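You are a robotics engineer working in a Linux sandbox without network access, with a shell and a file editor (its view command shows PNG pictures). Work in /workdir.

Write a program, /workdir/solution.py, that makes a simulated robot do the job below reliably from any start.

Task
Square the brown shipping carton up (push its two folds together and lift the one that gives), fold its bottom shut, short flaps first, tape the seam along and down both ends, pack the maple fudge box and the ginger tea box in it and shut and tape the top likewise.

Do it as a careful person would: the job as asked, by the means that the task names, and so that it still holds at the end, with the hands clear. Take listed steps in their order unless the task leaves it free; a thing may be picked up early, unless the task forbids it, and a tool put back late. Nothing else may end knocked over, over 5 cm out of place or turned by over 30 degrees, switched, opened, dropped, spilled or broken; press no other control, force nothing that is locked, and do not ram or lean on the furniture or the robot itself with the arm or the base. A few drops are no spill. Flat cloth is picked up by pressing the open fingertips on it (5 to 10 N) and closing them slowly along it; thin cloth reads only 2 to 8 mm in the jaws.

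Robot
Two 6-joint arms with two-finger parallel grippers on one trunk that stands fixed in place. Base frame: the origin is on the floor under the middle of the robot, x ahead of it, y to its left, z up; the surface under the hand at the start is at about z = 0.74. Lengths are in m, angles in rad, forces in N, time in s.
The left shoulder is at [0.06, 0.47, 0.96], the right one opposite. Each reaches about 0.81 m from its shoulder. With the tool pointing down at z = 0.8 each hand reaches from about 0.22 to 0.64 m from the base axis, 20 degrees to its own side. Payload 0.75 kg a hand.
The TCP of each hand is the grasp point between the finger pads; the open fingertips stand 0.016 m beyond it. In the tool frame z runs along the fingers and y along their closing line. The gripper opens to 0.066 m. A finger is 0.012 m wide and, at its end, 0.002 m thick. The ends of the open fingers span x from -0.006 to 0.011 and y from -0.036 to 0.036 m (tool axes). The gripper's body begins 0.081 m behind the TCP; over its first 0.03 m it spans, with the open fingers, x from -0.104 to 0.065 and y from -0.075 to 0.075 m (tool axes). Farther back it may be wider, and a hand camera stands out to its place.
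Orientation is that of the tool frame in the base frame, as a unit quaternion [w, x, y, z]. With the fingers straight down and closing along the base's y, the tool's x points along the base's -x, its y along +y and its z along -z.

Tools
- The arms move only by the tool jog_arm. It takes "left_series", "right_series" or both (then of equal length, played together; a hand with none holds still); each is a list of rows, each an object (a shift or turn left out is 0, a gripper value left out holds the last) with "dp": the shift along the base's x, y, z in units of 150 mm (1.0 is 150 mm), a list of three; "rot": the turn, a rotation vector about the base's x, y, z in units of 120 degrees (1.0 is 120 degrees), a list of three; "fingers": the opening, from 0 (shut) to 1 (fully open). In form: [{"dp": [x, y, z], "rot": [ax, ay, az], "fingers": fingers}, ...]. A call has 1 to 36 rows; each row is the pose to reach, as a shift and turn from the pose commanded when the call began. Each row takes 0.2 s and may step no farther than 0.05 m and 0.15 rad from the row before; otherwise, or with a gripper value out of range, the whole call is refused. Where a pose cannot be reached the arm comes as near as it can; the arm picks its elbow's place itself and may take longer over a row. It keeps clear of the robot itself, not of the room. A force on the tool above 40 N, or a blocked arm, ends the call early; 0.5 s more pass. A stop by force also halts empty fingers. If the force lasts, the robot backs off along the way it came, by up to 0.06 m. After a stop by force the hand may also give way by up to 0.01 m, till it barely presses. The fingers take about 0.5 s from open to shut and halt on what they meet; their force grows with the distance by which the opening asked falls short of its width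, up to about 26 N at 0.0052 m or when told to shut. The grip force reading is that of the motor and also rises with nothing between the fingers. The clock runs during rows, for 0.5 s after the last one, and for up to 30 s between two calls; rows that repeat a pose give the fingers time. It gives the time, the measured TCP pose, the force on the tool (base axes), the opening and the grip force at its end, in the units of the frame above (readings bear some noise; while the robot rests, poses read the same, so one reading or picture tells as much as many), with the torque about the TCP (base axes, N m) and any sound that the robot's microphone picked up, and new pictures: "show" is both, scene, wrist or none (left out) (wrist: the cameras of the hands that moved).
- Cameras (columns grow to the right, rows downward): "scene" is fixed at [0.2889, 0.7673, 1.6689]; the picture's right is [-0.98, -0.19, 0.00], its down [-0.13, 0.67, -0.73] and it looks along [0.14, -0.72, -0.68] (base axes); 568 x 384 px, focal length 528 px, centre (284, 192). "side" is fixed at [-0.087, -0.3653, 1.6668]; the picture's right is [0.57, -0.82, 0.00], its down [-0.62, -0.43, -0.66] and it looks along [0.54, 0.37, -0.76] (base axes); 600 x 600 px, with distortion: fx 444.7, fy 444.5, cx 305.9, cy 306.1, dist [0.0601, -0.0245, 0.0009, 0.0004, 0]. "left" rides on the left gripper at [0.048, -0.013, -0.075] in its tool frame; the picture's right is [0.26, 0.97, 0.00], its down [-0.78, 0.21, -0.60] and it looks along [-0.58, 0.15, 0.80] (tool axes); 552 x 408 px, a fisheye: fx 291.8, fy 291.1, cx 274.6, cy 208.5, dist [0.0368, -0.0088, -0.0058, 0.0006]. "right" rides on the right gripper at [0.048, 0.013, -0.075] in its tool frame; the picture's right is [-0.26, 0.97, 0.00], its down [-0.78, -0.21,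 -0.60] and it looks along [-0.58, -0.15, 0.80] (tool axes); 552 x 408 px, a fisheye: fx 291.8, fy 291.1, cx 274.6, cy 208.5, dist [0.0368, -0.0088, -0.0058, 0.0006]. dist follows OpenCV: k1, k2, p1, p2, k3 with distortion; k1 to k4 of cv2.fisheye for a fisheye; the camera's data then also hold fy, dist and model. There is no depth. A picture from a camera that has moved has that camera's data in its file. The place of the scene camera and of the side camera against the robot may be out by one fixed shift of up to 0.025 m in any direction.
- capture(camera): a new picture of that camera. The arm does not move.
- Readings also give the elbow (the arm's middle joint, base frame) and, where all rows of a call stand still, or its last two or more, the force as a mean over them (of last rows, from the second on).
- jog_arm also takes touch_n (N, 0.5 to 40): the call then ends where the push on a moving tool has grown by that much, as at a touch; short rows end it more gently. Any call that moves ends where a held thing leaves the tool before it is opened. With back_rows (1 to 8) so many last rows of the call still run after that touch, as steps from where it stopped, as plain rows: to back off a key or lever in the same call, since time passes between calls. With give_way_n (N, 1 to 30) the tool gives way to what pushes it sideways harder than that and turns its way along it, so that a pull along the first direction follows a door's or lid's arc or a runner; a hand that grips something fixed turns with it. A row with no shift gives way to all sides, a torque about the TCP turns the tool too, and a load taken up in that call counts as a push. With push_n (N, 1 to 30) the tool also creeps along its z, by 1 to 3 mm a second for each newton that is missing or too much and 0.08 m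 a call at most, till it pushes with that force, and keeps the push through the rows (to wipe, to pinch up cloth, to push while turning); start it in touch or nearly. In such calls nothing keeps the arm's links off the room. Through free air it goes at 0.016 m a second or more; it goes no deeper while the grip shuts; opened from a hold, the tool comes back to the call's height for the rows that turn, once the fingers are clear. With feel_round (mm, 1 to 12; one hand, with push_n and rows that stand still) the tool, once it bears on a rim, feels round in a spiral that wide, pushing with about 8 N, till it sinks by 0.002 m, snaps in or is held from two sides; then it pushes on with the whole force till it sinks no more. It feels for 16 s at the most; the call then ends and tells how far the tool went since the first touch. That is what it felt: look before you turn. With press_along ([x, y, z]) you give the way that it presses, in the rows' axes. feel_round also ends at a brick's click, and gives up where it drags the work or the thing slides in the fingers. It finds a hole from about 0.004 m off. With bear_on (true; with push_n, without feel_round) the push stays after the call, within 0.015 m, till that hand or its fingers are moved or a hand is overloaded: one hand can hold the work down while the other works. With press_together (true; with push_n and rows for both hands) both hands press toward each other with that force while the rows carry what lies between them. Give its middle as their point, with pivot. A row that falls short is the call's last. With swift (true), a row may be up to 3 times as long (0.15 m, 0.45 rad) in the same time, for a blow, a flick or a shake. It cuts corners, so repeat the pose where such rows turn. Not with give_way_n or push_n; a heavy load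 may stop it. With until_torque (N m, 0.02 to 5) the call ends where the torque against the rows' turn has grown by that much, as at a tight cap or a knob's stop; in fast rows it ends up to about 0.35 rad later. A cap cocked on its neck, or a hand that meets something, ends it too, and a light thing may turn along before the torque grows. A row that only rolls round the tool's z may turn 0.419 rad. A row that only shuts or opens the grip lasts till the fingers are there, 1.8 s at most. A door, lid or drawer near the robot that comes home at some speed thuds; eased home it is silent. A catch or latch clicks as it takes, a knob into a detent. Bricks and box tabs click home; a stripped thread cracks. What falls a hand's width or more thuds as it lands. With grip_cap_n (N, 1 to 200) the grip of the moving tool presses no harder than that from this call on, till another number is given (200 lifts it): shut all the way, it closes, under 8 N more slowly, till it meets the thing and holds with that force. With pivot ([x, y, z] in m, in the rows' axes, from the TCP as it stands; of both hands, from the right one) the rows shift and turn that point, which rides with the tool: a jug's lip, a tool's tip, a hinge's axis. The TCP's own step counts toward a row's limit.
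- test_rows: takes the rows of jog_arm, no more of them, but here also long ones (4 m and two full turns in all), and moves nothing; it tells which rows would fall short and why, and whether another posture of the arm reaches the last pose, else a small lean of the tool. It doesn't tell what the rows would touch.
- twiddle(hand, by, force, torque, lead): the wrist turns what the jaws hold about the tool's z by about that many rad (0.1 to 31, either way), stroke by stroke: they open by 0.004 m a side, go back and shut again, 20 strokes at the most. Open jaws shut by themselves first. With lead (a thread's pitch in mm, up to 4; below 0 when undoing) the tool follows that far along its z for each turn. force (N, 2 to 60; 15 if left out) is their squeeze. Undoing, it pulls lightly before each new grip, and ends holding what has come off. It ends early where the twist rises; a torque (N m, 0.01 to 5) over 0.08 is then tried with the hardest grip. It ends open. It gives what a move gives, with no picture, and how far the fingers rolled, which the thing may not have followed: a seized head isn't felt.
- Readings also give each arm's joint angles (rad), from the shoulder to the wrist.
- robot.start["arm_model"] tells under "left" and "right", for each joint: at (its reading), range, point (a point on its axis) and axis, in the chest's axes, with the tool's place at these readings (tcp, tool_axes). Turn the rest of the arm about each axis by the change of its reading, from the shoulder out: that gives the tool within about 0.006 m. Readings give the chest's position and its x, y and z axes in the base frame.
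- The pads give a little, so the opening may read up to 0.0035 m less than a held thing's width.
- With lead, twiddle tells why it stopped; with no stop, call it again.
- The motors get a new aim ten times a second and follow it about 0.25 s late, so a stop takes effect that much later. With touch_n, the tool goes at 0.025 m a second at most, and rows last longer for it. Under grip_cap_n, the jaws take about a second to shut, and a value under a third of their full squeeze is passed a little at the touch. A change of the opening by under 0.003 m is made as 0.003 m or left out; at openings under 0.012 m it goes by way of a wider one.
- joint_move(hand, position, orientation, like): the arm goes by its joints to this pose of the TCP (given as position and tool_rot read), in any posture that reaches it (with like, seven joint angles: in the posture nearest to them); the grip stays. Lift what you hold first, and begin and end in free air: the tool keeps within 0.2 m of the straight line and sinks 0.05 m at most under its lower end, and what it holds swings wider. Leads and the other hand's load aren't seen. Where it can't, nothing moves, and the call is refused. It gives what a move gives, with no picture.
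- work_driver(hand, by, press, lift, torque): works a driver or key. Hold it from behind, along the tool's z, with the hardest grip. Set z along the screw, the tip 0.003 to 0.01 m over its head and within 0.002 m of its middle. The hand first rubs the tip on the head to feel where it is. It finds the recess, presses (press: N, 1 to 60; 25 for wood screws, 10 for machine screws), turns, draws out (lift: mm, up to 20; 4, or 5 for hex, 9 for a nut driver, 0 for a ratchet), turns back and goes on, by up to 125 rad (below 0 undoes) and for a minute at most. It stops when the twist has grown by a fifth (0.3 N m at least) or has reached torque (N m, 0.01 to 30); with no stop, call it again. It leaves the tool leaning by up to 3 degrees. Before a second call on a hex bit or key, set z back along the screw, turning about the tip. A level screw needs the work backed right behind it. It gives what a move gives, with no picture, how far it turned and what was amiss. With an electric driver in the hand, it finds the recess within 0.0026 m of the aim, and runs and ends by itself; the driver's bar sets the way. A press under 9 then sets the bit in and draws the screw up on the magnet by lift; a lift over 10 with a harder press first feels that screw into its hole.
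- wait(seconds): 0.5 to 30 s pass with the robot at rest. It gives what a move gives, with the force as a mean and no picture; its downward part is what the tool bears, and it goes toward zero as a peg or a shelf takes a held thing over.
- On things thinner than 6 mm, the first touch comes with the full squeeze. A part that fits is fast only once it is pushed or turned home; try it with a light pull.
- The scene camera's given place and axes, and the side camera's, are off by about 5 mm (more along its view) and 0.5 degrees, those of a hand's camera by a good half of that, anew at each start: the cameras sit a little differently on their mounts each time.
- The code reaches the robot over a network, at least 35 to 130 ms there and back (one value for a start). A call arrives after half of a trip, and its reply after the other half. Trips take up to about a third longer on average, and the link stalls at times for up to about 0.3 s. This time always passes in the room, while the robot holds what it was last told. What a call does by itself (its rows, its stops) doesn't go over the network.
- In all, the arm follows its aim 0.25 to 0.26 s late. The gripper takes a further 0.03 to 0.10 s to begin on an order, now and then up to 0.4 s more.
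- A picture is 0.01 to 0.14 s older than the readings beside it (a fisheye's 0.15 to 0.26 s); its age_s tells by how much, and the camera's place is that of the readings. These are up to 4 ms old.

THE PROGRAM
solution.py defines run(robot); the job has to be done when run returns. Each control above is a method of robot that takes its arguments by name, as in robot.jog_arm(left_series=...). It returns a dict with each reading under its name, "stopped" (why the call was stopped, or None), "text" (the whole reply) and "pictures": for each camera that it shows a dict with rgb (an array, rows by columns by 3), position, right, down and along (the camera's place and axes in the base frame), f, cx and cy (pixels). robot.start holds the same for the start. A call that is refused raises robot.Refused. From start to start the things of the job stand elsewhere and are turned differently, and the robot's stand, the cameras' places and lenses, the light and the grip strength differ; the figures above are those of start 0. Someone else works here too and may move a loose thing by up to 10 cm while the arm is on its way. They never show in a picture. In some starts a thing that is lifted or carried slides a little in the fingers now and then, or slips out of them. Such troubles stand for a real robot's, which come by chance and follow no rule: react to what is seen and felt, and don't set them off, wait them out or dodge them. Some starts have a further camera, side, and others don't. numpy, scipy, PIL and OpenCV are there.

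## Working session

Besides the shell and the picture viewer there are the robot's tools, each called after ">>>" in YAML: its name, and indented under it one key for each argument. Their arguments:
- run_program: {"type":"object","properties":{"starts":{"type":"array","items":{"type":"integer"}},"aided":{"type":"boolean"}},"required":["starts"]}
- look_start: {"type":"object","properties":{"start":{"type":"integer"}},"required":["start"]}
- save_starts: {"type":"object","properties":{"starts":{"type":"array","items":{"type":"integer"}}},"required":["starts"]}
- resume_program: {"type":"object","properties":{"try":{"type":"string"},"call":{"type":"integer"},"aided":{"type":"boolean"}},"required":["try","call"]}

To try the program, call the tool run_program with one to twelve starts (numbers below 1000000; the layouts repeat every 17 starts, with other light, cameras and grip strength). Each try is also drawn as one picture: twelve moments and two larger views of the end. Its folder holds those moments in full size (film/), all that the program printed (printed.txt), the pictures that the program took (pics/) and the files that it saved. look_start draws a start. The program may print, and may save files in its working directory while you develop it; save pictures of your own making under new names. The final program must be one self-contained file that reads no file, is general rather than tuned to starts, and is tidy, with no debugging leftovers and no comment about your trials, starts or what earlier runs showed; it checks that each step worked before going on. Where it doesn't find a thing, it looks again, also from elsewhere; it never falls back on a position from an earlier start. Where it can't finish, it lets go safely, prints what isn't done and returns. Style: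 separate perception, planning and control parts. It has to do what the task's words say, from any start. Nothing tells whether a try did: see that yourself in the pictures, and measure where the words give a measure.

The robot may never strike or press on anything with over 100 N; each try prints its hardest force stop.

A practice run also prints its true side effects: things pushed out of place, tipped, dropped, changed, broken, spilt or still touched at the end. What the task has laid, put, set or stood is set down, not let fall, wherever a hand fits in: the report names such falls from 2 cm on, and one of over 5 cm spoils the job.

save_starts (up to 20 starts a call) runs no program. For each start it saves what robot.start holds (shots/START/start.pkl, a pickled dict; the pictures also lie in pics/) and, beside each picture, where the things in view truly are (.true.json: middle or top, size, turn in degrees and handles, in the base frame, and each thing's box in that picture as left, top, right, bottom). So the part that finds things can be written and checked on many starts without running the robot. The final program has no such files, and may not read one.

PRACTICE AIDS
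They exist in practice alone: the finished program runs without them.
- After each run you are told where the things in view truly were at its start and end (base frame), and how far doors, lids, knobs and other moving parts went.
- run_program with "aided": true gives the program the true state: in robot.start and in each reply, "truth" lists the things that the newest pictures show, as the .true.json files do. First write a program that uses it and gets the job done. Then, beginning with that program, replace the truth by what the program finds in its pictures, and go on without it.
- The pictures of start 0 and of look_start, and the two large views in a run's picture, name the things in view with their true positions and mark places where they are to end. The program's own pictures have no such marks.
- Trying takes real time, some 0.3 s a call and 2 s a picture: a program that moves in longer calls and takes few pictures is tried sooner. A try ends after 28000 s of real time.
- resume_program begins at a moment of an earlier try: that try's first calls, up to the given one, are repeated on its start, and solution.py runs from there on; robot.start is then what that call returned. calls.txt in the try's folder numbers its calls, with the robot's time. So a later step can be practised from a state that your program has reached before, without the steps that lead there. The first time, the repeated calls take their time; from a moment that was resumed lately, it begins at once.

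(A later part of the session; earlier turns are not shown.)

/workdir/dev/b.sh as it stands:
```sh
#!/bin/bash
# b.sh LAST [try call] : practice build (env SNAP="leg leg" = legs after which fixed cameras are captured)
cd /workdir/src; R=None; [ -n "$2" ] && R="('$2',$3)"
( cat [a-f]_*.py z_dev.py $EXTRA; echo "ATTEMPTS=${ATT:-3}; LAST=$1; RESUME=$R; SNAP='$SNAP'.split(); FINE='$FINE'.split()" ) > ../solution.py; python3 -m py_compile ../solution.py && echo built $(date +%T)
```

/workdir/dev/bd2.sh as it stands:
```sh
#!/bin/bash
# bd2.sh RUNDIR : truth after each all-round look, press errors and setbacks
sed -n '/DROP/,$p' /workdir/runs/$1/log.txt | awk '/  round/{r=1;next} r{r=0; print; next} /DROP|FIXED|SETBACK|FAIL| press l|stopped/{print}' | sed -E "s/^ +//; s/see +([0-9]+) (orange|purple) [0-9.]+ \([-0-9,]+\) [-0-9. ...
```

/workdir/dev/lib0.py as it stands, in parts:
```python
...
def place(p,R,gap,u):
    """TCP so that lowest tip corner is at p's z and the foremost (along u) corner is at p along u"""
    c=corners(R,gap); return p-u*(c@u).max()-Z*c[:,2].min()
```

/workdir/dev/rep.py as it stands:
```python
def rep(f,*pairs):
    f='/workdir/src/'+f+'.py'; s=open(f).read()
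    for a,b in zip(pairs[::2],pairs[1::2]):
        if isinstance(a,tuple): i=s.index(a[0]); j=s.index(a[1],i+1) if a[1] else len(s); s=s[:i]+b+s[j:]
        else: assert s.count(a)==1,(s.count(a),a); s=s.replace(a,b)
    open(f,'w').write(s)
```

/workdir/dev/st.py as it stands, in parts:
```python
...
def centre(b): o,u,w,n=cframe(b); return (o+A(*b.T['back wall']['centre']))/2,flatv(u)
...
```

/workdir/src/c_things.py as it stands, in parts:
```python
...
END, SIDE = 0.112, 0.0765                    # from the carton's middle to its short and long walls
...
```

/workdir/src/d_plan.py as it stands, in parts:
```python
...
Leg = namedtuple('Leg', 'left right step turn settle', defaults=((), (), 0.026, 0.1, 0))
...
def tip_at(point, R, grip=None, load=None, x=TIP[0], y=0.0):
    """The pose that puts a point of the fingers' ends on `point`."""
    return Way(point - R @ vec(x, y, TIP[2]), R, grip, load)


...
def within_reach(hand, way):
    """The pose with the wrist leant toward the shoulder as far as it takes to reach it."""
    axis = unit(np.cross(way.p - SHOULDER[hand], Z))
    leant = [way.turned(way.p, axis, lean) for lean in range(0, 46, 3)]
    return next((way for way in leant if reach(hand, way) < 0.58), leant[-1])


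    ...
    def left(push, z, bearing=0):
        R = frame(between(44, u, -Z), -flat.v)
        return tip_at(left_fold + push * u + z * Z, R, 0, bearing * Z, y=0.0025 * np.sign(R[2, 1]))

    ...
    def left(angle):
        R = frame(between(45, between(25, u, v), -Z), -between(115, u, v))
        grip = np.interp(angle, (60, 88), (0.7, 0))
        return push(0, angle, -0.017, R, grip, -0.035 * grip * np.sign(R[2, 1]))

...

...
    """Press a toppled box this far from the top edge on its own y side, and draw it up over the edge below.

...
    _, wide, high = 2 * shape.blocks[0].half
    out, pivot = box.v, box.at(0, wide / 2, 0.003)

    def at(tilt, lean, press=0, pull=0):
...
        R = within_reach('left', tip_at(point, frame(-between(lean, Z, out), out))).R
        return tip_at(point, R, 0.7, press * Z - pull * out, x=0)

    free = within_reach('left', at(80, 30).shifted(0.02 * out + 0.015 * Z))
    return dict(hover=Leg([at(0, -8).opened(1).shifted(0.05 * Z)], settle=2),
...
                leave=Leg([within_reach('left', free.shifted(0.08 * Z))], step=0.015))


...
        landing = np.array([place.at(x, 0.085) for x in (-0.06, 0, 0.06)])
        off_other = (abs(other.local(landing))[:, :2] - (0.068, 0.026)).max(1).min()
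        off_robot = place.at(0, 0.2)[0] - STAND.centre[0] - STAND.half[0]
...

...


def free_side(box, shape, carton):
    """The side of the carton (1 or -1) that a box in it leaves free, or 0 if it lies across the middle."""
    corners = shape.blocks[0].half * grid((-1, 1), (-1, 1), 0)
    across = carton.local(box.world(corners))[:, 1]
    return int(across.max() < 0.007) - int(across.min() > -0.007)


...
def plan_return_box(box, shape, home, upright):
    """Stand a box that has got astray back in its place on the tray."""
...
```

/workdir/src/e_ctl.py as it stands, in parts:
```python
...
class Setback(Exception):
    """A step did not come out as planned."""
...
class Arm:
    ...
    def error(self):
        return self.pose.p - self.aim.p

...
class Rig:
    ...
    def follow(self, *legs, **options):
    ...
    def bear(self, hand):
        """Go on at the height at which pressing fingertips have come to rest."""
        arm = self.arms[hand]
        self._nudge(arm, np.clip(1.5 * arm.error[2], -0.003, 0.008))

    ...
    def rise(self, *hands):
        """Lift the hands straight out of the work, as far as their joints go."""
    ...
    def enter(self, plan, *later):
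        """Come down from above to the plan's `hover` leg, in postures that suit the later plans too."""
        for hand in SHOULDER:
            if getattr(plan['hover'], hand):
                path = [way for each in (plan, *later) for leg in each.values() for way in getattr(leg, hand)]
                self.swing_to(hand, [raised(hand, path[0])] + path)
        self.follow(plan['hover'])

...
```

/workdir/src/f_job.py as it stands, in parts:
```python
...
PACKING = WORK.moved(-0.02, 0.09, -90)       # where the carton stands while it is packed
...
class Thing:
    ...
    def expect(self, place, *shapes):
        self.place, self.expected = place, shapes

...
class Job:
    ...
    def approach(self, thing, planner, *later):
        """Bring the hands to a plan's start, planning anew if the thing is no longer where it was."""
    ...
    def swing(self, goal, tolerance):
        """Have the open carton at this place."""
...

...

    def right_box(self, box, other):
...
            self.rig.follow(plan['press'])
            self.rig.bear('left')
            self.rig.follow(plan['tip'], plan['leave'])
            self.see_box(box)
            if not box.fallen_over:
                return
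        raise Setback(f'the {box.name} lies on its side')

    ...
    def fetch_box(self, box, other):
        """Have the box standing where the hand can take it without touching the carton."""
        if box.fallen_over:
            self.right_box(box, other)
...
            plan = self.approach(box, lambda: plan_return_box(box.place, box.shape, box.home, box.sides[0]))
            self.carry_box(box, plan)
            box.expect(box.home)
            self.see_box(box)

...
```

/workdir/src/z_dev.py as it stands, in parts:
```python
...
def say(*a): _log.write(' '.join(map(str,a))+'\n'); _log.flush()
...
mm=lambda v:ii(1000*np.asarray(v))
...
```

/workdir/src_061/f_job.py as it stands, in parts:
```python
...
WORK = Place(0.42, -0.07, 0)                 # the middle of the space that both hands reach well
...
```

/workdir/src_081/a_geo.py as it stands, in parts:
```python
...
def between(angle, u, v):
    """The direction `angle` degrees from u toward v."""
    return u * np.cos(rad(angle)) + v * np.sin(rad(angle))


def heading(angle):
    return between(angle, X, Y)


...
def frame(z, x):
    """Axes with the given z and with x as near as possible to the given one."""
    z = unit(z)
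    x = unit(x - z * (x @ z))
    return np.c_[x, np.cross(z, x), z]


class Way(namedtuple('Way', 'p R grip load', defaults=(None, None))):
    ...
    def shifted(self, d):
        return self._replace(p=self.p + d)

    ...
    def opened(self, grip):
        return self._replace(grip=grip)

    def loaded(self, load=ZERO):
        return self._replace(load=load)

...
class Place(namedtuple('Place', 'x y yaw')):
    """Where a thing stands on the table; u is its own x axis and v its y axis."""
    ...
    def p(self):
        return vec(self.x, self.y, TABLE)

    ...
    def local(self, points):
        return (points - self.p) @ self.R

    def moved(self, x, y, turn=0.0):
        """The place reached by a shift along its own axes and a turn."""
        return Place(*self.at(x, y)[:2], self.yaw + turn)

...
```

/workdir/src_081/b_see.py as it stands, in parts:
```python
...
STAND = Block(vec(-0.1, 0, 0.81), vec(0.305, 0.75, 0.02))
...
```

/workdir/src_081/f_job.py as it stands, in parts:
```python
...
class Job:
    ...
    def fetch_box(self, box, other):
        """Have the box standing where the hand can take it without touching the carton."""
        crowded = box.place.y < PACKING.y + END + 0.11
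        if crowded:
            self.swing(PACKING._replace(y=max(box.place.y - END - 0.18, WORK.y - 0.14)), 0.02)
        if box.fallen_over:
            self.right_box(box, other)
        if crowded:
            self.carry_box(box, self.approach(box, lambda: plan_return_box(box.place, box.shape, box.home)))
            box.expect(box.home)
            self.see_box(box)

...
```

>>> run_program:
  starts: [57,60]
  aided: true

```text
start 57: the program ran to its end; ended at 1494 s after 817 calls; force stops 1, the hardest at 40 N; side effects: parcel tray was pushed out of place; picture: runs/085_start57/film.png
truly, at the start (base frame, m): brown shipping carton middle [0.309, -0.077, 0.742], turned -67.0 degrees; maple fudge box middle [0.327, 0.27, 0.78], turned 8.0 degrees; brown shipping carton inside top [0.268, -0.094, 0.818], turned -67.0 degrees; ginger tea box middle [0.343, 0.154, 0.779], turned 8.0 degrees; treat tray middle [0.335, 0.209, 0.745], turned 8.0 degrees; brown shipping carton left top flap middle [0.373, -0.011, 0.748], turned to 0.0 degrees (shut 90.0, open 0.0); brown shipping carton left wall middle [0.295, -0.045, 0.748], turned to 2.0 degrees (shut 90.0, open 0.0); brown shipping carton left bottom flap middle [0.217, -0.078, 0.748], turned to 0.0 degrees (shut 90.0, open 0.0); brown shipping carton front bottom flap middle [0.227, -0.112, 0.742], turned to 0.0 degrees (shut 90.0, open 0.0); brown shipping carton front top flap middle [0.39, -0.042, 0.742], turned to 0.0 degrees (shut 90.0, open 0.0); brown shipping carton back wall middle [0.368, -0.215, 0.751], turned to 178.0 degrees (shut 90.0, open 0.0); brown shipping carton back bottom flap middle [0.286, -0.25, 0.751], turned to 0.0 degrees (shut 90.0, open 0.0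); brown shipping carton back top flap middle [0.449, -0.18, 0.751], turned to 0.0 degrees (shut 90.0, open 0.0); brown shipping carton right wall middle [0.381, -0.247, 0.744], turned to 2.0 degrees (shut 90.0, open 0.0); brown shipping carton right bottom flap middle [0.303, -0.28, 0.744], turned to -0.0 degrees (shut 90.0, open 0.0); brown shipping carton right top flap middle [0.459, -0.214, 0.744], turned to -0.0 degrees (shut 90.0, open 0.0)
truly, at the end (base frame, m): brown shipping carton middle [0.309, -0.077, 0.742], turned -67.0 degrees; maple fudge box middle [0.448, 0.184, 0.763], turned 45.0 degrees; brown shipping carton inside top [0.268, -0.094, 0.818], turned -67.0 degrees; ginger tea box middle [0.475, 0.388, 0.779], turned 6.0 degrees; brown shipping carton back wall middle [0.368, -0.215, 0.751], turned to 178.0 degrees (shut 90.0, open 0.0); brown shipping carton right wall middle [0.381, -0.247, 0.744], turned to 2.0 degrees (shut 90.0, open 0.0); brown shipping carton left top flap middle [0.373, -0.011, 0.748], turned to 0.0 degrees (shut 90.0, open 0.0); brown shipping carton back bottom flap middle [0.286, -0.25, 0.751], turned to 0.0 degrees (shut 90.0, open 0.0); brown shipping carton right bottom flap middle [0.303, -0.28, 0.744], turned to -0.0 degrees (shut 90.0, open 0.0); treat tray middle [0.465, 0.443, 0.745], turned 8.0 degrees; red tape gun middle [0.338, -0.449, 0.769], turned -1.0 degrees; brown shipping carton back top flap middle [0.449, -0.18, 0.751], turned to 0.0 degrees (shut 90.0, open 0.0); brown shipping carton right top flap middle [0.459, -0.214, 0.744], turned to -0.0 degrees (shut 90.0, open 0.0); brown shipping carton front top flap middle [0.39, -0.042, 0.742], turned to 0.0 degrees (shut 90.0, open 0.0); brown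 shipping carton left wall middle [0.295, -0.045, 0.748], turned to 2.0 degrees (shut 90.0, open 0.0); brown shipping carton front bottom flap middle [0.227, -0.112, 0.742], turned to 0.0 degrees (shut 90.0, open 0.0)
truly, parts that move: brown shipping carton left top flap turns from 90 (shut) to 0 (open) degrees: 0 at the start, 0 to 0 on the way, 0 at the end; brown shipping carton left wall turns from 90 (shut) to 0 (open) degrees: 2 at the start, 2 to 2 on the way, 2 at the end; brown shipping carton left bottom flap turns from 90 (shut) to 0 (open) degrees: 0 at the start, 0 to 0 on the way, 0 at the end; brown shipping carton front bottom flap turns from 90 (shut) to 0 (open) degrees: 0 at the start, 0 to 0 on the way, 0 at the end; brown shipping carton front top flap turns from 90 (shut) to 0 (open) degrees: 0 at the start, 0 to 0 on the way, 0 at the end; brown shipping carton back wall turns from 90 (shut) to 0 (open) degrees: 178 at the start, 178 to 178 on the way, 178 at the end; brown shipping carton back bottom flap turns from 90 (shut) to 0 (open) degrees: 0 at the start, 0 to 0 on the way, 0 at the end; brown shipping carton back top flap turns from 90 (shut) to 0 (open) degrees: 0 at the start, 0 to 0 on the way, 0 at the end

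start 60: the program ran to its end; ended at 1254 s after 686 calls; force stops 0; side effects: parcel fudge broken; parcel tray was pushed out of place; picture: runs/085_start60/film.png
truly, at the start (base frame, m): brown shipping carton middle [0.344, -0.11, 0.742], turned -79.0 degrees; maple fudge box middle [0.436, 0.23, 0.78], turned -80.0 degrees; brown shipping carton inside top [0.301, -0.119, 0.818], turned -79.0 degrees; ginger tea box middle [0.32, 0.21, 0.779], turned -80.0 degrees; brown shipping carton left wall middle [0.337, -0.076, 0.748], turned to 2.0 degrees (shut 90.0, open 0.0); brown shipping carton left bottom flap middle [0.254, -0.092, 0.748], turned to 0.0 degrees (shut 90.0, open 0.0); brown shipping carton front bottom flap middle [0.257, -0.128, 0.742], turned to 0.0 degrees (shut 90.0, open 0.0); brown shipping carton back wall middle [0.374, -0.257, 0.751], turned to 178.0 degrees (shut 90.0, open 0.0); brown shipping carton left top flap middle [0.421, -0.059, 0.748], turned to 0.0 degrees (shut 90.0, open 0.0); brown shipping carton front top flap middle [0.431, -0.093, 0.742], turned to 0.0 degrees (shut 90.0, open 0.0); brown shipping carton back bottom flap middle [0.287, -0.275, 0.751], turned to 0.0 degrees (shut 90.0, open 0.0); treat tray middle [0.375, 0.219, 0.745], turned -80.0 degrees; brown shipping carton back top flap middle [0.461, -0.24, 0.751], turned to 0.0 degrees (shut 90.0, open 0.0); red tape gun middle [0.409, -0.439, 0.769], turned -7.0 degrees; carton leaflet middle [0.71, -0.048, 0.873], turned -88.0 degrees
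truly, at the end (base frame, m): brown shipping carton middle [0.344, -0.11, 0.742], turned -79.0 degrees; maple fudge box middle [0.521, 0.443, 0.78], turned -81.0 degrees; brown shipping carton inside top [0.301, -0.119, 0.818], turned -79.0 degrees; ginger tea box middle [0.406, 0.422, 0.779], turned -81.0 degrees; treat tray middle [0.458, 0.431, 0.745], turned -81.0 degrees; brown shipping carton back wall middle [0.374, -0.257, 0.751], turned to 178.0 degrees (shut 90.0, open 0.0); brown shipping carton back bottom flap middle [0.287, -0.275, 0.751], turned to 0.0 degrees (shut 90.0, open 0.0); brown shipping carton back top flap middle [0.461, -0.24, 0.751], turned to 0.0 degrees (shut 90.0, open 0.0); red tape gun middle [0.409, -0.439, 0.769], turned -7.0 degrees; brown shipping carton front bottom flap middle [0.257, -0.128, 0.742], turned to 0.0 degrees (shut 90.0, open 0.0); brown shipping carton left wall middle [0.337, -0.076, 0.748], turned to 2.0 degrees (shut 90.0, open 0.0); brown shipping carton front top flap middle [0.431, -0.093, 0.742], turned to 0.0 degrees (shut 90.0, open 0.0); brown shipping carton left bottom flap middle [0.254, -0.092, 0.748], turned to 0.0 degrees (shut 90.0, open 0.0); brown shipping carton left top flap middle [0.421, -0.059, 0.748], turned to 0.0 degrees (shut 90.0, open 0.0)
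truly, parts that move: brown shipping carton left wall turns from 90 (shut) to 0 (open) degrees: 2 at the start, 2 to 2 on the way, 2 at the end; brown shipping carton left bottom flap turns from 90 (shut) to 0 (open) degrees: 0 at the start, 0 to 0 on the way, 0 at the end; brown shipping carton front bottom flap turns from 90 (shut) to 0 (open) degrees: 0 at the start, 0 to 0 on the way, 0 at the end; brown shipping carton back wall turns from 90 (shut) to 0 (open) degrees: 178 at the start, 178 to 178 on the way, 178 at the end; brown shipping carton left top flap turns from 90 (shut) to 0 (open) degrees: 0 at the start, 0 to 0 on the way, 0 at the end; brown shipping carton front top flap turns from 90 (shut) to 0 (open) degrees: 0 at the start, 0 to 0 on the way, 0 at the end; brown shipping carton back bottom flap turns from 90 (shut) to 0 (open) degrees: 0 at the start, 0 to 0 on the way, 0 at the end; brown shipping carton back top flap turns from 90 (shut) to 0 (open) degrees: 0 at the start, 0 to 0 on the way, 0 at the end
```

```bash
cd /workdir; for d in runs/085*; do echo $d; grep -E "TRY|setback|SETBACK|FAIL|Error" $d/log.txt | cut -c1-90; done
```

```text
runs/085_start57
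   TRY ginge A z766 az-111 p-2 OK 23
   TRY ginge B z766 az-175 p-2 no -11
   TRY ginge C z766 az-175 p-3 OK 31
   TRY ginge D z765 az-88 p-6 OK 22
   TRY ginge A z765 az-179 p-5 no -8
   TRY ginge B z765 az-179 p-5 no -10
   TRY ginge C z765 az-179 p-6 OK 31
   TRY ginge D z765 az-162 p-6 OK 30
   TRY maple A z770 az-130 p-1 OK 32
   TRY maple B z764 az133 p-3 OK 49
   TRY maple C z764 az-178 p-3 no -7
   TRY maple D z764 az-177 p-3 OK 39
   TRY maple A z769 az-127 p-1 OK 43
   TRY maple B z764 az178 p-3 OK 50
   setback a move ended early (stopped in row 27 (left hand): the force on the tool passed
   TRY maple C z764 az94 p-3 OK 34
   setback the robot refused a move (it found no way there; nothing moved)
   TRY maple D z763 az135 p-4 no -1
runs/085_start60
   TRY ginge A z766 az173 p-1 no -7
   TRY ginge B z766 az174 p-2 OK 40
   TRY ginge C z766 az162 p-2 OK 21
   TRY ginge D z765 az-122 p-3 OK 19
   TRY ginge A z765 az-162 p-3 OK 30
   TRY ginge B z765 az171 p-3 OK 40
   TRY ginge C z765 az87 p-3 OK 24
   TRY ginge D z765 az-66 p-3 OK 18
   TRY maple A z764 az172 p-1 no -0
   TRY maple B z763 az173 p-3 OK 44
   TRY maple C z764 az116 p-3 no -8
   TRY maple D z764 az115 p-3 no -3
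   TRY maple A z762 az115 p-5 no -3
   TRY maple B z762 az116 p-5 no 2
   TRY maple C z762 az117 p-6 no -7
   TRY maple D z762 az117 p-5 OK 37
```

```bash
cd /workdir/dev; cat > /tmp/e3.py <<'EOF'
from rep import rep
rep('d_plan',
('''def plan_right_box(''','''def free_side('''),
'''def plan_right_box(box, shape, inset, force):
    """Press a toppled box this far from the top edge on its own y side, and draw it up over the edge below.

    That edge slides back a little as the box rises."""
    _, wide, high = 2 * shape.blocks[0].half
    out, pivot = box.v, box.at(0, wide / 2, 0.003)

    def at(tilt, lean, press=0, pull=0):
        point = pivot + high * between(tilt, Z, out) - inset * between(tilt, out, -Z) - tilt / 5000 * out
        R = within_reach('left', tip_at(point, frame(-between(lean, Z, out), out))).R
        return tip_at(point, R, 0.7, press * Z - pull * out, x=0)

    free = within_reach('left', at(80, 30).shifted(0.02 * out + 0.015 * Z))
    return dict(hover=Leg([at(0, -8).opened(1).shifted(0.05 * Z)], settle=2),
                press=Leg([at(0, -8), at(0, -8, force)], step=0.008),
                tip=Leg([at(0, -8, force, 2.5), at(12, -3, force, 1), at(25, 8, force), at(40, 20, force - 1, -1),
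                         at(55, 28, force - 3, -1), at(70, 30), free], step=0.002, turn=0.04),
                leave=Leg([within_reach('left', free.shifted(0.08 * Z))], step=0.015))


def righting_place(box, other):
    """The toppled box's place with its y axis toward free room, and rather away from the left shoulder."""
    def merit(place):
        landing = np.array([place.at(x, 0.085) for x in (-0.06, 0, 0.06)])
        off_other = (abs(other.local(landing))[:, :2] - (0.068, 0.026)).max(1).min()
        off_robot = place.at(0, 0.2)[0] - STAND.centre[0] - STAND.half[0]
        return min(off_other, 0.04) + min(off_robot, 0) + 0.01 * place.v @ heading(-50)

    return max(box, box.moved(0, 0, 180), key=merit)


''')
rep('e_ctl','np.clip(1.5 * arm.error[2], -0.005, 0.007)','np.clip(1.5 * arm.error[2], -0.003, 0.008)')
rep('f_job',
('''    def right_box(self, box, other):''','''            self.rig.follow(plan['press'])
            self.rig.bear'''),
'''    def make_way(self, box, room):
        """Have the open carton this far from the box."""
        if box.place.y - self.carton.place.y - END < room:
            self.swing(PACKING._replace(y=max(box.place.y - END - room - 0.02, WORK.y - 0.14)), 0.02)

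    def right_box(self, box, other):
        for inset, force in ((0.008, 7), (0.008, 8), (0.011, 9)):
            self.make_way(box, 0.22)
            plan = self.approach(box, lambda: plan_right_box(righting_place(box.place, other.place), box.sides[1],
                                                             inset, force))
''',
('''        crowded = box.place.y''','''            plan = self.approach(box, lambda: plan_return_box'''),
'''        if box.fallen_over:
            self.right_box(box, other)
        if box.place.y < PACKING.y + END + 0.11:
            self.make_way(box, 0.16)
''')
EOF
PYTHONPATH=. python3 /tmp/e3.py; sed -n '/def make_way/,/def pack(/p' ../src/f_job.py
cat > x_box3.py <<'EOF'

# practice only: in the real packing step, set each box down near its place and topple it
_steps=Job.steps
def drop_steps(self):
    rig=self.rig; rnd=np.random.default_rng(int(abs(rig.left.reading.p[0])*1e6)); cb=Job.carry_box; done=set()
    def carry(s,box,plan):
        if box in done: return cb(s,box,plan)
        done.add(box); other=self.tea if box is self.fudge else self.fudge; b=box.place; wall=self.carton.place.y+END
        for _ in range(20000):
            to=Place(b.x+rnd.uniform(-.08,.08),b.y+rnd.uniform(-.2,0),b.yaw+rnd.uniform(-35,35)); to=to.moved(0,0,rnd.choice((0,180)))
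            pts=np.array([to.at(x,y) for x in(-.07,0,.07) for y in(-.04,0,.05,.11)])
            if (abs(other.place.local(pts))[:,:2]-(.068,.026)).max(1).min()>.012 and min(to.y-.11,to.at(0,.12)[1]-.09)>wall and pts[:,1].max()<b.y+.08 and pts[:,0].min()>.28 and pts[:,0].max()<.6 and to.at(0,.2)[0]>.24: break
        else: return cb(s,box,plan)
        rig.rise('left'); cb(s,box,self.approach(box,lambda:plan_return_box(box.place,box.shape,to,box.sides[0]))); say('   DROP',box.name,mm(to[:2]),'%.0f'%to.yaw)
        plan=plan_right_box(to,box.sides[0],.01,7); rig.enter(plan); box.expect(to.moved(0,.06))
        rig.follow(plan['press'],plan['tip']._replace(left=plan['tip'].left[:4]+[plan['tip'].left[4].loaded()],step=.004)); raise Setback('dropped')
    Job.carry_box=carry
    return _steps(self)
Job.steps=drop_steps
EOF
ATT=4 EXTRA=../dev/x_box3.py ./b.sh 9
```

```text
    def make_way(self, box, room):
        """Have the open carton this far from the box."""
        if box.place.y - self.carton.place.y - END < room:
            self.swing(PACKING._replace(y=max(box.place.y - END - room - 0.02, WORK.y - 0.14)), 0.02)

    def right_box(self, box, other):
        for inset, force in ((0.008, 7), (0.008, 8), (0.011, 9)):
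            self.make_way(box, 0.22)
            plan = self.approach(box, lambda: plan_right_box(righting_place(box.place, other.place), box.sides[1],
                                                             inset, force))
            self.rig.follow(plan['press'])
            self.rig.bear('left')
            self.rig.follow(plan['tip'], plan['leave'])
            self.see_box(box)
            if not box.fallen_over:
                return
        raise Setback(f'the {box.name} lies on its side')

    def room_beside(self, box):
        """The side of the carton that is free for a second box."""
        carton = self.carton
        self.see_box(box)
        if not free_side(box.place, box.shape, carton.place):
            plan = self.approach(carton, lambda: plan_tilt(carton.place))
            self.pinch(plan, 'left')
            self.rig.follow(plan['move'], plan['leave'])
            self.find(carton)
            self.see_box(box)
        side = free_side(box.place, box.shape, carton.place)
        require(side, f'the {box.name} leaves no room beside it')
        return side

    def carry_box(self, box, plan):
        rig = self.rig
        rig.follow(plan['lower'])
        rig.follow(plan['grasp'], grip_cap_n=GENTLE_GRIP)
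        require(-0.007 < rig.left.gap - 2 * box.shape.blocks[0].half[1] < 0.004,
                f'the {box.name} is not in the fingers')
        self.held['left'] = Hold(box, rig.left.gap, lambda: rig.follow(plan_put_back(plan, rig.left.pose)))
        rig.follow(plan['lift'], plan['carry'], plan['enter'], plan['stand'])
        del self.held['left']
        rig.follow(plan['leave'])

    def fetch_box(self, box, other):
        """Have the box standing where the hand can take it without touching the carton."""
        if box.fallen_over:
            self.right_box(box, other)
        if box.place.y < PACKING.y + END + 0.11:
            self.make_way(box, 0.16)
            plan = self.approach(box, lambda: plan_return_box(box.place, box.shape, box.home, box.sides[0]))
            self.carry_box(box, plan)
            box.expect(box.home)
            self.see_box(box)

    def pack(self, box, other):
built 19:16:51
```

>>> run_program:
  starts: [57,60,65,59]
  aided: true

```text
start 57: the program ran to its end; ended at 1057 s after 617 calls; force stops 0; side effects: parcel tray was pushed out of place; picture: runs/086_start57/film.png
truly, at the start (base frame, m): brown shipping carton middle [0.309, -0.077, 0.742], turned -67.0 degrees; maple fudge box middle [0.327, 0.27, 0.78], turned 8.0 degrees; brown shipping carton inside top [0.268, -0.094, 0.818], turned -67.0 degrees; ginger tea box middle [0.343, 0.154, 0.779], turned 8.0 degrees; treat tray middle [0.335, 0.209, 0.745], turned 8.0 degrees; brown shipping carton left top flap middle [0.373, -0.011, 0.748], turned to 0.0 degrees (shut 90.0, open 0.0); brown shipping carton left wall middle [0.295, -0.045, 0.748], turned to 2.0 degrees (shut 90.0, open 0.0); brown shipping carton left bottom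 flap middle [0.217, -0.078, 0.748], turned to 0.0 degrees (shut 90.0, open 0.0); brown shipping carton front bottom flap middle [0.227, -0.112, 0.742], turned to 0.0 degrees (shut 90.0, open 0.0); brown shipping carton front top flap middle [0.39, -0.042, 0.742], turned to 0.0 degrees (shut 90.0, open 0.0); brown shipping carton back wall middle [0.368, -0.215, 0.751], turned to 178.0 degrees (shut 90.0, open 0.0); brown shipping carton back bottom flap middle [0.286, -0.25, 0.751], turned to 0.0 degrees (shut 90.0, open 0.0); brown shipping carton back top flap middle [0.449, -0.18, 0.751], turned to 0.0 degrees (shut 90.0, open 0.0); brown shipping carton right wall middle [0.381, -0.247, 0.744], turned to 2.0 degrees (shut 90.0, open 0.0); brown shipping carton right bottom flap middle [0.303, -0.28, 0.744], turned to -0.0 degrees (shut 90.0, open 0.0); brown shipping carton right top flap middle [0.459, -0.214, 0.744], turned to -0.0 degrees (shut 90.0, open 0.0)
truly, at the end (base frame, m): brown shipping carton middle [0.327, 0.012, 0.792], turned 90.0 degrees; maple fudge box middle [0.432, 0.015, 0.783], turned -88.0 degrees; brown shipping carton inside top [0.404, 0.011, 0.748], turned 90.0 degrees; ginger tea box middle [0.376, 0.016, 0.782], turned -89.0 degrees; brown shipping carton right top flap middle [0.405, 0.126, 0.877], turned to 0.0 degrees (shut 90.0, open 0.0); brown shipping carton front top flap middle [0.327, 0.012, 0.881], turned to 0.1 degrees (shut 90.0, open 0.0); brown shipping carton back top flap middle [0.482, 0.017, 0.881], turned to -1.3 degrees (shut 90.0, open 0.0); brown shipping carton right wall middle [0.405, 0.126, 0.792], turned to 87.5 degrees (shut 90.0, open 0.0); brown shipping carton left top flap middle [0.403, -0.097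, 0.877], turned to 0.3 degrees (shut 90.0, open 0.0); brown shipping carton right bottom flap middle [0.406, 0.088, 0.745], turned to 89.8 degrees (shut 90.0, open 0.0); brown shipping carton back wall middle [0.481, 0.017, 0.792], turned to 92.5 degrees (shut 90.0, open 0.0); brown shipping carton left wall middle [0.403, -0.097, 0.792], turned to 87.5 degrees (shut 90.0, open 0.0); red tape gun middle [0.338, -0.449, 0.769], turned -1.0 degrees; brown shipping carton front bottom flap middle [0.365, 0.012, 0.742], turned to 90.1 degrees (shut 90.0, open 0.0); brown shipping carton back bottom flap middle [0.443, 0.017, 0.742], turned to 90.1 degrees (shut 90.0, open 0.0); treat tray middle [0.464, 0.44, 0.745], turned 8.0 degrees
truly, parts that move: brown shipping carton left top flap turns from 90 (shut) to 0 (open) degrees: 0 at the start, 0 to 0.4 on the way, 0.3 at the end; brown shipping carton left wall turns from 90 (shut) to 0 (open) degrees: 2 at the start, 2 to 135 on the way, 87.5 at the end; brown shipping carton left bottom flap turns from 90 (shut) to 0 (open) degrees: 0 at the start, 0 to 100.9 on the way, 89.8 at the end; brown shipping carton front bottom flap turns from 90 (shut) to 0 (open) degrees: 0 at the start, -0.1 to 90.3 on the way, 90.1 at the end; brown shipping carton front top flap turns from 90 (shut) to 0 (open) degrees: 0 at the start, 0 to 2.9 on the way, 0.1 at the end; brown shipping carton back wall turns from 90 (shut) to 0 (open) degrees: 178 at the start, 45 to 178 on the way, 92.5 at the end; brown shipping carton back bottom flap turns from 90 (shut) to 0 (open) degrees: 0 at the start, -6.3 to 90.3 on the way, 90.1 at the end; brown shipping carton back top flap turns from 90 (shut) to 0 (open) degrees: 0 at the start, -1.3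 to 2.2 on the way, -1.3 at the end

start 60: the program ran to its end; ended at 1363 s after 823 calls; force stops 0; side effects: parcel tray was pushed out of place; picture: runs/086_start60/film.png
truly, at the start (base frame, m): brown shipping carton middle [0.344, -0.11, 0.742], turned -79.0 degrees; maple fudge box middle [0.436, 0.23, 0.78], turned -80.0 degrees; brown shipping carton inside top [0.301, -0.119, 0.818], turned -79.0 degrees; ginger tea box middle [0.32, 0.21, 0.779], turned -80.0 degrees; brown shipping carton left wall middle [0.337, -0.076, 0.748], turned to 2.0 degrees (shut 90.0, open 0.0); brown shipping carton left bottom flap middle [0.254, -0.092, 0.748], turned to 0.0 degrees (shut 90.0, open 0.0); brown shipping carton front bottom flap middle [0.257, -0.128, 0.742], turned to 0.0 degrees (shut 90.0, open 0.0); brown shipping carton back wall middle [0.374, -0.257, 0.751], turned to 178.0 degrees (shut 90.0, open 0.0); brown shipping carton left top flap middle [0.421, -0.059, 0.748], turned to 0.0 degrees (shut 90.0, open 0.0); brown shipping carton front top flap middle [0.431, -0.093, 0.742], turned to 0.0 degrees (shut 90.0, open 0.0); brown shipping carton back bottom flap middle [0.287, -0.275, 0.751], turned to 0.0 degrees (shut 90.0, open 0.0); treat tray middle [0.375, 0.219, 0.745], turned -80.0 degrees; brown shipping carton back top flap middle [0.461, -0.24, 0.751], turned to 0.0 degrees (shut 90.0, open 0.0); red tape gun middle [0.409, -0.439, 0.769], turned -7.0 degrees; carton leaflet middle [0.71, -0.048, 0.873], turned -88.0 degrees
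truly, at the end (base frame, m): brown shipping carton middle [0.328, 0.009, 0.792], turned 88.0 degrees; maple fudge box middle [0.44, 0.01, 0.783], turned -89.0 degrees; brown shipping carton inside top [0.404, 0.006, 0.748], turned 88.0 degrees; ginger tea box middle [0.375, 0.013, 0.782], turned -94.0 degrees; brown shipping carton right top flap middle [0.407, 0.121, 0.877], turned to -0.0 degrees (shut 90.0, open 0.0); brown shipping carton front top flap middle [0.327, 0.009, 0.881], turned to -1.2 degrees (shut 90.0, open 0.0); brown shipping carton left top flap middle [0.401, -0.102, 0.877], turned to 0.3 degrees (shut 90.0, open 0.0); brown shipping carton right wall middle [0.408, 0.121, 0.792], turned to 87.6 degrees (shut 90.0, open 0.0); brown shipping carton back top flap middle [0.482, 0.01, 0.881], turned to -1.3 degrees (shut 90.0, open 0.0); brown shipping carton right bottom flap middle [0.408, 0.083, 0.745], turned to 89.7 degrees (shut 90.0, open 0.0); brown shipping carton left wall middle [0.401, -0.102, 0.792], turned to 87.6 degrees (shut 90.0, open 0.0); brown shipping carton back wall middle [0.481, 0.01, 0.792], turned to 92.4 degrees (shut 90.0, open 0.0); red tape gun middle [0.403, -0.439, 0.769], turned -7.0 degrees; brown shipping carton front bottom flap middle [0.366, 0.008, 0.742], turned to 90.0 degrees (shut 90.0, open 0.0); brown shipping carton back bottom flap middle [0.443, 0.012, 0.742], turned to 90.0 degrees (shut 90.0, open 0.0); treat tray middle [0.456, 0.429, 0.745], turned -81.0 degrees
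truly, parts that move: brown shipping carton left wall turns from 90 (shut) to 0 (open) degrees: 2 at the start, 2 to 134.9 on the way, 87.6 at the end; brown shipping carton left bottom flap turns from 90 (shut) to 0 (open) degrees: 0 at the start, 0 to 102.4 on the way, 89.7 at the end; brown shipping carton front bottom flap turns from 90 (shut) to 0 (open) degrees: 0 at the start, -0.1 to 90.3 on the way, 90 at the end; brown shipping carton back wall turns from 90 (shut) to 0 (open) degrees: 178 at the start, 45.1 to 178 on the way, 92.4 at the end; brown shipping carton left top flap turns from 90 (shut) to 0 (open) degrees: 0 at the start, 0 to 0.3 on the way, 0.3 at the end; brown shipping carton front top flap turns from 90 (shut) to 0 (open) degrees: 0 at the start, -1.2 to 4.1 on the way, -1.2 at the end; brown shipping carton back bottom flap turns from 90 (shut) to 0 (open) degrees: 0 at the start, -5.8 to 90.3 on the way, 90 at the end; brown shipping carton back top flap turns from 90 (shut) to 0 (open) degrees: 0 at the start, -1.5 to 2.6 on the way, -1.3 at the end

start 65: the program ran to its end; ended at 1246 s after 741 calls; force stops 0; side effects: parcel tray was pushed out of place; picture: runs/086_start65/film.png
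truly, at the start (base frame, m): brown shipping carton middle [0.47, -0.025, 0.742], turned -90.0 degrees; maple fudge box middle [0.441, 0.257, 0.78], turned 108.0 degrees; brown shipping carton inside top [0.425, -0.025, 0.818], turned -90.0 degrees; ginger tea box middle [0.552, 0.293, 0.779], turned 108.0 degrees; brown shipping carton front bottom flap middle [0.381, -0.025, 0.742], turned to 0.0 degrees (shut 90.0, open 0.0); brown shipping carton left bottom flap middle [0.385, 0.01, 0.748], turned to 0.0 degrees (shut 90.0, open 0.0); brown shipping carton back bottom flap middle [0.381, -0.175, 0.751], turned to 0.0 degrees (shut 90.0, open 0.0); treat tray middle [0.5, 0.276, 0.745], turned 108.0 degrees; brown shipping carton left wall middle [0.47, 0.01, 0.748], turned to 2.0 degrees (shut 90.0, open 0.0); brown shipping carton right bottom flap middle [0.385, -0.21, 0.744], turned to -0.0 degrees (shut 90.0, open 0.0); brown shipping carton back wall middle [0.47, -0.175, 0.751], turned to 178.0 degrees (shut 90.0, open 0.0); brown shipping carton right wall middle [0.47, -0.21, 0.744], turned to 2.0 degrees (shut 90.0, open 0.0); brown shipping carton left top flap middle [0.555, 0.01, 0.748], turned to 0.0 degrees (shut 90.0, open 0.0); brown shipping carton front top flap middle [0.559, -0.025, 0.742], turned to 0.0 degrees (shut 90.0, open 0.0); brown shipping carton back top flap middle [0.559, -0.175, 0.751], turned to 0.0 degrees (shut 90.0, open 0.0); brown shipping carton right top flap middle [0.555, -0.21, 0.744], turned to -0.0 degrees (shut 90.0, open 0.0)
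truly, at the end (base frame, m): brown shipping carton middle [0.325, 0.015, 0.792], turned 90.0 degrees; maple fudge box middle [0.436, 0.021, 0.783], turned 92.0 degrees; brown shipping carton inside top [0.401, 0.015, 0.748], turned 90.0 degrees; ginger tea box middle [0.368, 0.026, 0.782], turned 93.0 degrees; brown shipping carton right top flap middle [0.401, 0.13, 0.877], turned to -0.0 degrees (shut 90.0, open 0.0); brown shipping carton front top flap middle [0.324, 0.015, 0.881], turned to -1.5 degrees (shut 90.0, open 0.0); brown shipping carton left top flap middle [0.402, -0.094, 0.877], turned to 0.0 degrees (shut 90.0, open 0.0); brown shipping carton back top flap middle [0.479, 0.02, 0.881], turned to -1.0 degrees (shut 90.0, open 0.0); brown shipping carton right wall middle [0.401, 0.13, 0.792], turned to 88.0 degrees (shut 90.0, open 0.0); brown shipping carton right bottom flap middle [0.403, 0.092, 0.746], turned to 89.8 degrees (shut 90.0, open 0.0); brown shipping carton back wall middle [0.478, 0.02, 0.792], turned to 92.0 degrees (shut 90.0, open 0.0); brown shipping carton left wall middle [0.402, -0.094, 0.792], turned to 88.0 degrees (shut 90.0, open 0.0); brown shipping carton front bottom flap middle [0.363, 0.015, 0.742], turned to 90.1 degrees (shut 90.0, open 0.0); brown shipping carton back bottom flap middle [0.44, 0.02, 0.742], turned to 90.1 degrees (shut 90.0, open 0.0); red tape gun middle [0.502, -0.418, 0.769], turned 1.0 degrees
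truly, parts that move: brown shipping carton front bottom flap turns from 90 (shut) to 0 (open) degrees: 0 at the start, -0.2 to 90.3 on the way, 90.1 at the end; brown shipping carton left bottom flap turns from 90 (shut) to 0 (open) degrees: 0 at the start, 0 to 99.5 on the way, 89.8 at the end; brown shipping carton back bottom flap turns from 90 (shut) to 0 (open) degrees: 0 at the start, -5.7 to 90.3 on the way, 90.1 at the end; brown shipping carton left wall turns from 90 (shut) to 0 (open) degrees: 2 at the start, 2 to 135 on the way, 88 at the end; brown shipping carton right bottom flap turns from 90 (shut) to 0 (open) degrees: -0 at the start, -0 to 100.8 on the way, 89.8 at the end; brown shipping carton back wall turns from 90 (shut) to 0 (open) degrees: 178 at the start, 45 to 178 on the way, 92 at the end; brown shipping carton right wall turns from 90 (shut) to 0 (open) degrees: 2 at the start, 2 to 135 on the way, 88 at the end; brown shipping carton left top flap turns from 90 (shut) to 0 (open) degrees: 0 at the start, 0 to 0 on the way, 0 at the end

start 59: the program ran to its end; ended at 1108 s after 647 calls; force stops 0; side effects: parcel tray was pushed out of place; picture: runs/086_start59/film.png
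truly, at the start (base frame, m): brown shipping carton middle [0.409, -0.134, 0.742], turned -66.0 degrees; maple fudge box middle [0.636, 0.154, 0.78], turned -109.0 degrees; brown shipping carton inside top [0.369, -0.153, 0.818], turned -66.0 degrees; ginger tea box middle [0.525, 0.192, 0.779], turned -109.0 degrees; brown shipping carton front bottom flap middle [0.328, -0.171, 0.742], turned to 0.0 degrees (shut 90.0, open 0.0); brown shipping carton left bottom flap middle [0.317, -0.137, 0.748], turned to 0.0 degrees (shut 90.0, open 0.0); brown shipping carton back bottom flap middle [0.391, -0.307, 0.751], turned to 0.0 degrees (shut 90.0, open 0.0); brown shipping carton left wall middle [0.395, -0.102, 0.748], turned to 2.0 degrees (shut 90.0, open 0.0); brown shipping carton back wall middle [0.471, -0.27, 0.751], turned to 178.0 degrees (shut 90.0, open 0.0); brown shipping carton left top flap middle [0.472, -0.067, 0.748], turned to 0.0 degrees (shut 90.0, open 0.0); brown shipping carton front top flap middle [0.49, -0.097, 0.742], turned to 0.0 degrees (shut 90.0, open 0.0); brown shipping carton back top flap middle [0.552, -0.234, 0.751], turned to 0.0 degrees (shut 90.0, open 0.0); red tape gun middle [0.426, -0.524, 0.769], turned -1.0 degrees
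truly, at the end (base frame, m): brown shipping carton middle [0.324, 0.01, 0.792], turned 90.0 degrees; maple fudge box middle [0.437, 0.017, 0.783], turned -89.0 degrees; brown shipping carton inside top [0.4, 0.009, 0.748], turned 90.0 degrees; ginger tea box middle [0.372, 0.012, 0.782], turned -92.0 degrees; brown shipping carton right top flap middle [0.401, 0.124, 0.877], turned to 0.0 degrees (shut 90.0, open 0.0); brown shipping carton front top flap middle [0.323, 0.01, 0.881], turned to -1.5 degrees (shut 90.0, open 0.0); brown shipping carton back top flap middle [0.478, 0.015, 0.881], turned to -1.4 degrees (shut 90.0, open 0.0); brown shipping carton right wall middle [0.401, 0.124, 0.792], turned to 87.7 degrees (shut 90.0, open 0.0); brown shipping carton left top flap middle [0.4, -0.099, 0.877], turned to -0.0 degrees (shut 90.0, open 0.0); brown shipping carton right bottom flap middle [0.403, 0.086, 0.746], turned to 89.8 degrees (shut 90.0, open 0.0); brown shipping carton back wall middle [0.477, 0.015, 0.792], turned to 92.3 degrees (shut 90.0, open 0.0); brown shipping carton left wall middle [0.4, -0.099, 0.792], turned to 87.7 degrees (shut 90.0, open 0.0); treat tray middle [0.463, 0.361, 0.745], turned -109.0 degrees; brown shipping carton front bottom flap middle [0.362, 0.01, 0.742], turned to 90.1 degrees (shut 90.0, open 0.0); brown shipping carton back bottom flap middle [0.439, 0.015, 0.742], turned to 90.1 degrees (shut 90.0, open 0.0)
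truly, parts that move: brown shipping carton front bottom flap turns from 90 (shut) to 0 (open) degrees: 0 at the start, 0 to 90.3 on the way, 90.1 at the end; brown shipping carton left bottom flap turns from 90 (shut) to 0 (open) degrees: 0 at the start, 0 to 101.7 on the way, 89.8 at the end; brown shipping carton back bottom flap turns from 90 (shut) to 0 (open) degrees: 0 at the start, -5.6 to 90.3 on the way, 90.1 at the end; brown shipping carton left wall turns from 90 (shut) to 0 (open) degrees: 2 at the start, 2 to 135 on the way, 87.7 at the end; brown shipping carton back wall turns from 90 (shut) to 0 (open) degrees: 178 at the start, 45 to 178 on the way, 92.3 at the end; brown shipping carton left top flap turns from 90 (shut) to 0 (open) degrees: 0 at the start, 0 to 0 on the way, -0 at the end; brown shipping carton front top flap turns from 90 (shut) to 0 (open) degrees: 0 at the start, -1.5 to 5.4 on the way, -1.5 at the end; brown shipping carton back top flap turns from 90 (shut) to 0 (open) degrees: 0 at the start, -1.5 to 6.2 on the way, -1.4 at the end
```

```bash
cd /workdir; for d in runs/086*; do echo "== $d"; dev/bd2.sh $(basename $d) | sed 's/Setback while trying to pack the [a-z]*: //g'; done
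```

```text
== runs/086_start57

DROP fudge (415,476) 0;p5;SETBACK 374 dropped;#395 over, (425,491,768), 9, 90);p2;#419 (418,533,780), 9, 180);#448 (431,16,783), -88, 180);#464 (471,385,779), 8, 0);#476 (431,16,783), -88, 180);
DROP tea (434,387) 160;p2;SETBACK 504 dropped;#525 over, (428,354,776), -21, 83);p6;#548 over, (434,376,772), -21, 89);p4;#571 lean, (426,362,786), -31, 153);#583 (431,16,783), -88, 180);#613 (376,16,782), -89, 180);
== runs/086_start59

DROP fudge (471,325) 224;p7;SETBACK 388 dropped;#415 over, (485,307,772), 44, 89);p8;#453 (509,283,784), 39, 176);#500 (434,19,783), -89, 180);#516 (411,380,779), -110, 0);#528 (434,19,783), -89, 180);
DROP tea (385,354) 266;p4;SETBACK 557 dropped;#578 over, (413,349,770), -95, 90);p4;#602 (445,345,779), -95, 180);#614 (434,19,783), -89, 180);#643 (372,12,782), -92, 180);
== runs/086_start60

DROP fudge (543,259) 76;p-2;SETBACK 371 dropped;#392 over, (510,262,770), -105, 88);p0;SETBACK 415 a pose is out of r;#436 over, (491,255,770), -103, 88);p0;SETBACK 443 a pose is out of r;#464 (519,248,776), -102, 0);#508 (435,17,783), -88, 0);#524 (402,421,779), -81, 0);#536 (435,17,783), -88, 0);
DROP tea (349,303) 246;p10;SETBACK 566 a pose is out of rea;#587 (357,292,775), -114, 94);#599 (435,17,783), -88, 0);SETBACK 608 the tea is not in th;#630 over, (472,277,773), -102, 92);#663 over, (558,282,772), -93, 91);p6;SETBACK 672 a pose is out of rea;#696 over, (578,268,766), -85, 90);p-1;#739 over, (550,263,766), -83, 90);p-1;#763 (566,261,775), -82, 180);#790 (438,11,783), -90, 0);#819 (375,13,782), -94, 180);
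== runs/086_start65

DROP fudge (400,261) -37;p-3;SETBACK 392 dropped;#413 over, (405,288,771), 143, 87);p-1;#452 (379,258,776), 144, 0);#495 (426,24,783), 91, 0);#511 (503,487,779), 109, 0);#523 (426,24,783), 91, 0);
DROP tea (437,318) 103;p-8;SETBACK 547 dropped;#568 (476,331,782), 102, 7);#580 (426,24,783), 91, 0);#597 (519,344,782), 98, 6);#614 lean, (547,353,782), 98, 6);#633 (574,361,782), 94, 6);#672 (585,363,782), 90, 6);SETBACK 676 the tea is not in th;#696 (585,363,782), 90, 6);#708 (432,22,783), 92, 0);#737 (368,26,782), 93, 0);
```

```bash
cd /workdir; cat src/[a-f]_*.py > solution.py; python3 -m py_compile solution.py && (cd dev; python3 lint.py); wc -l solution.py; awk 'length>120' solution.py | wc -l; grep -n "open(\|pickle\|truth\|say(" solution.py | head; rm -rf src_087; cp -r src src_087; cp solution.py src_087/solution_087.txt
```

```text
lines 2212 long []
unused ['_', '__init__', 'run']
undefined set()
2212 solution.py
0
```

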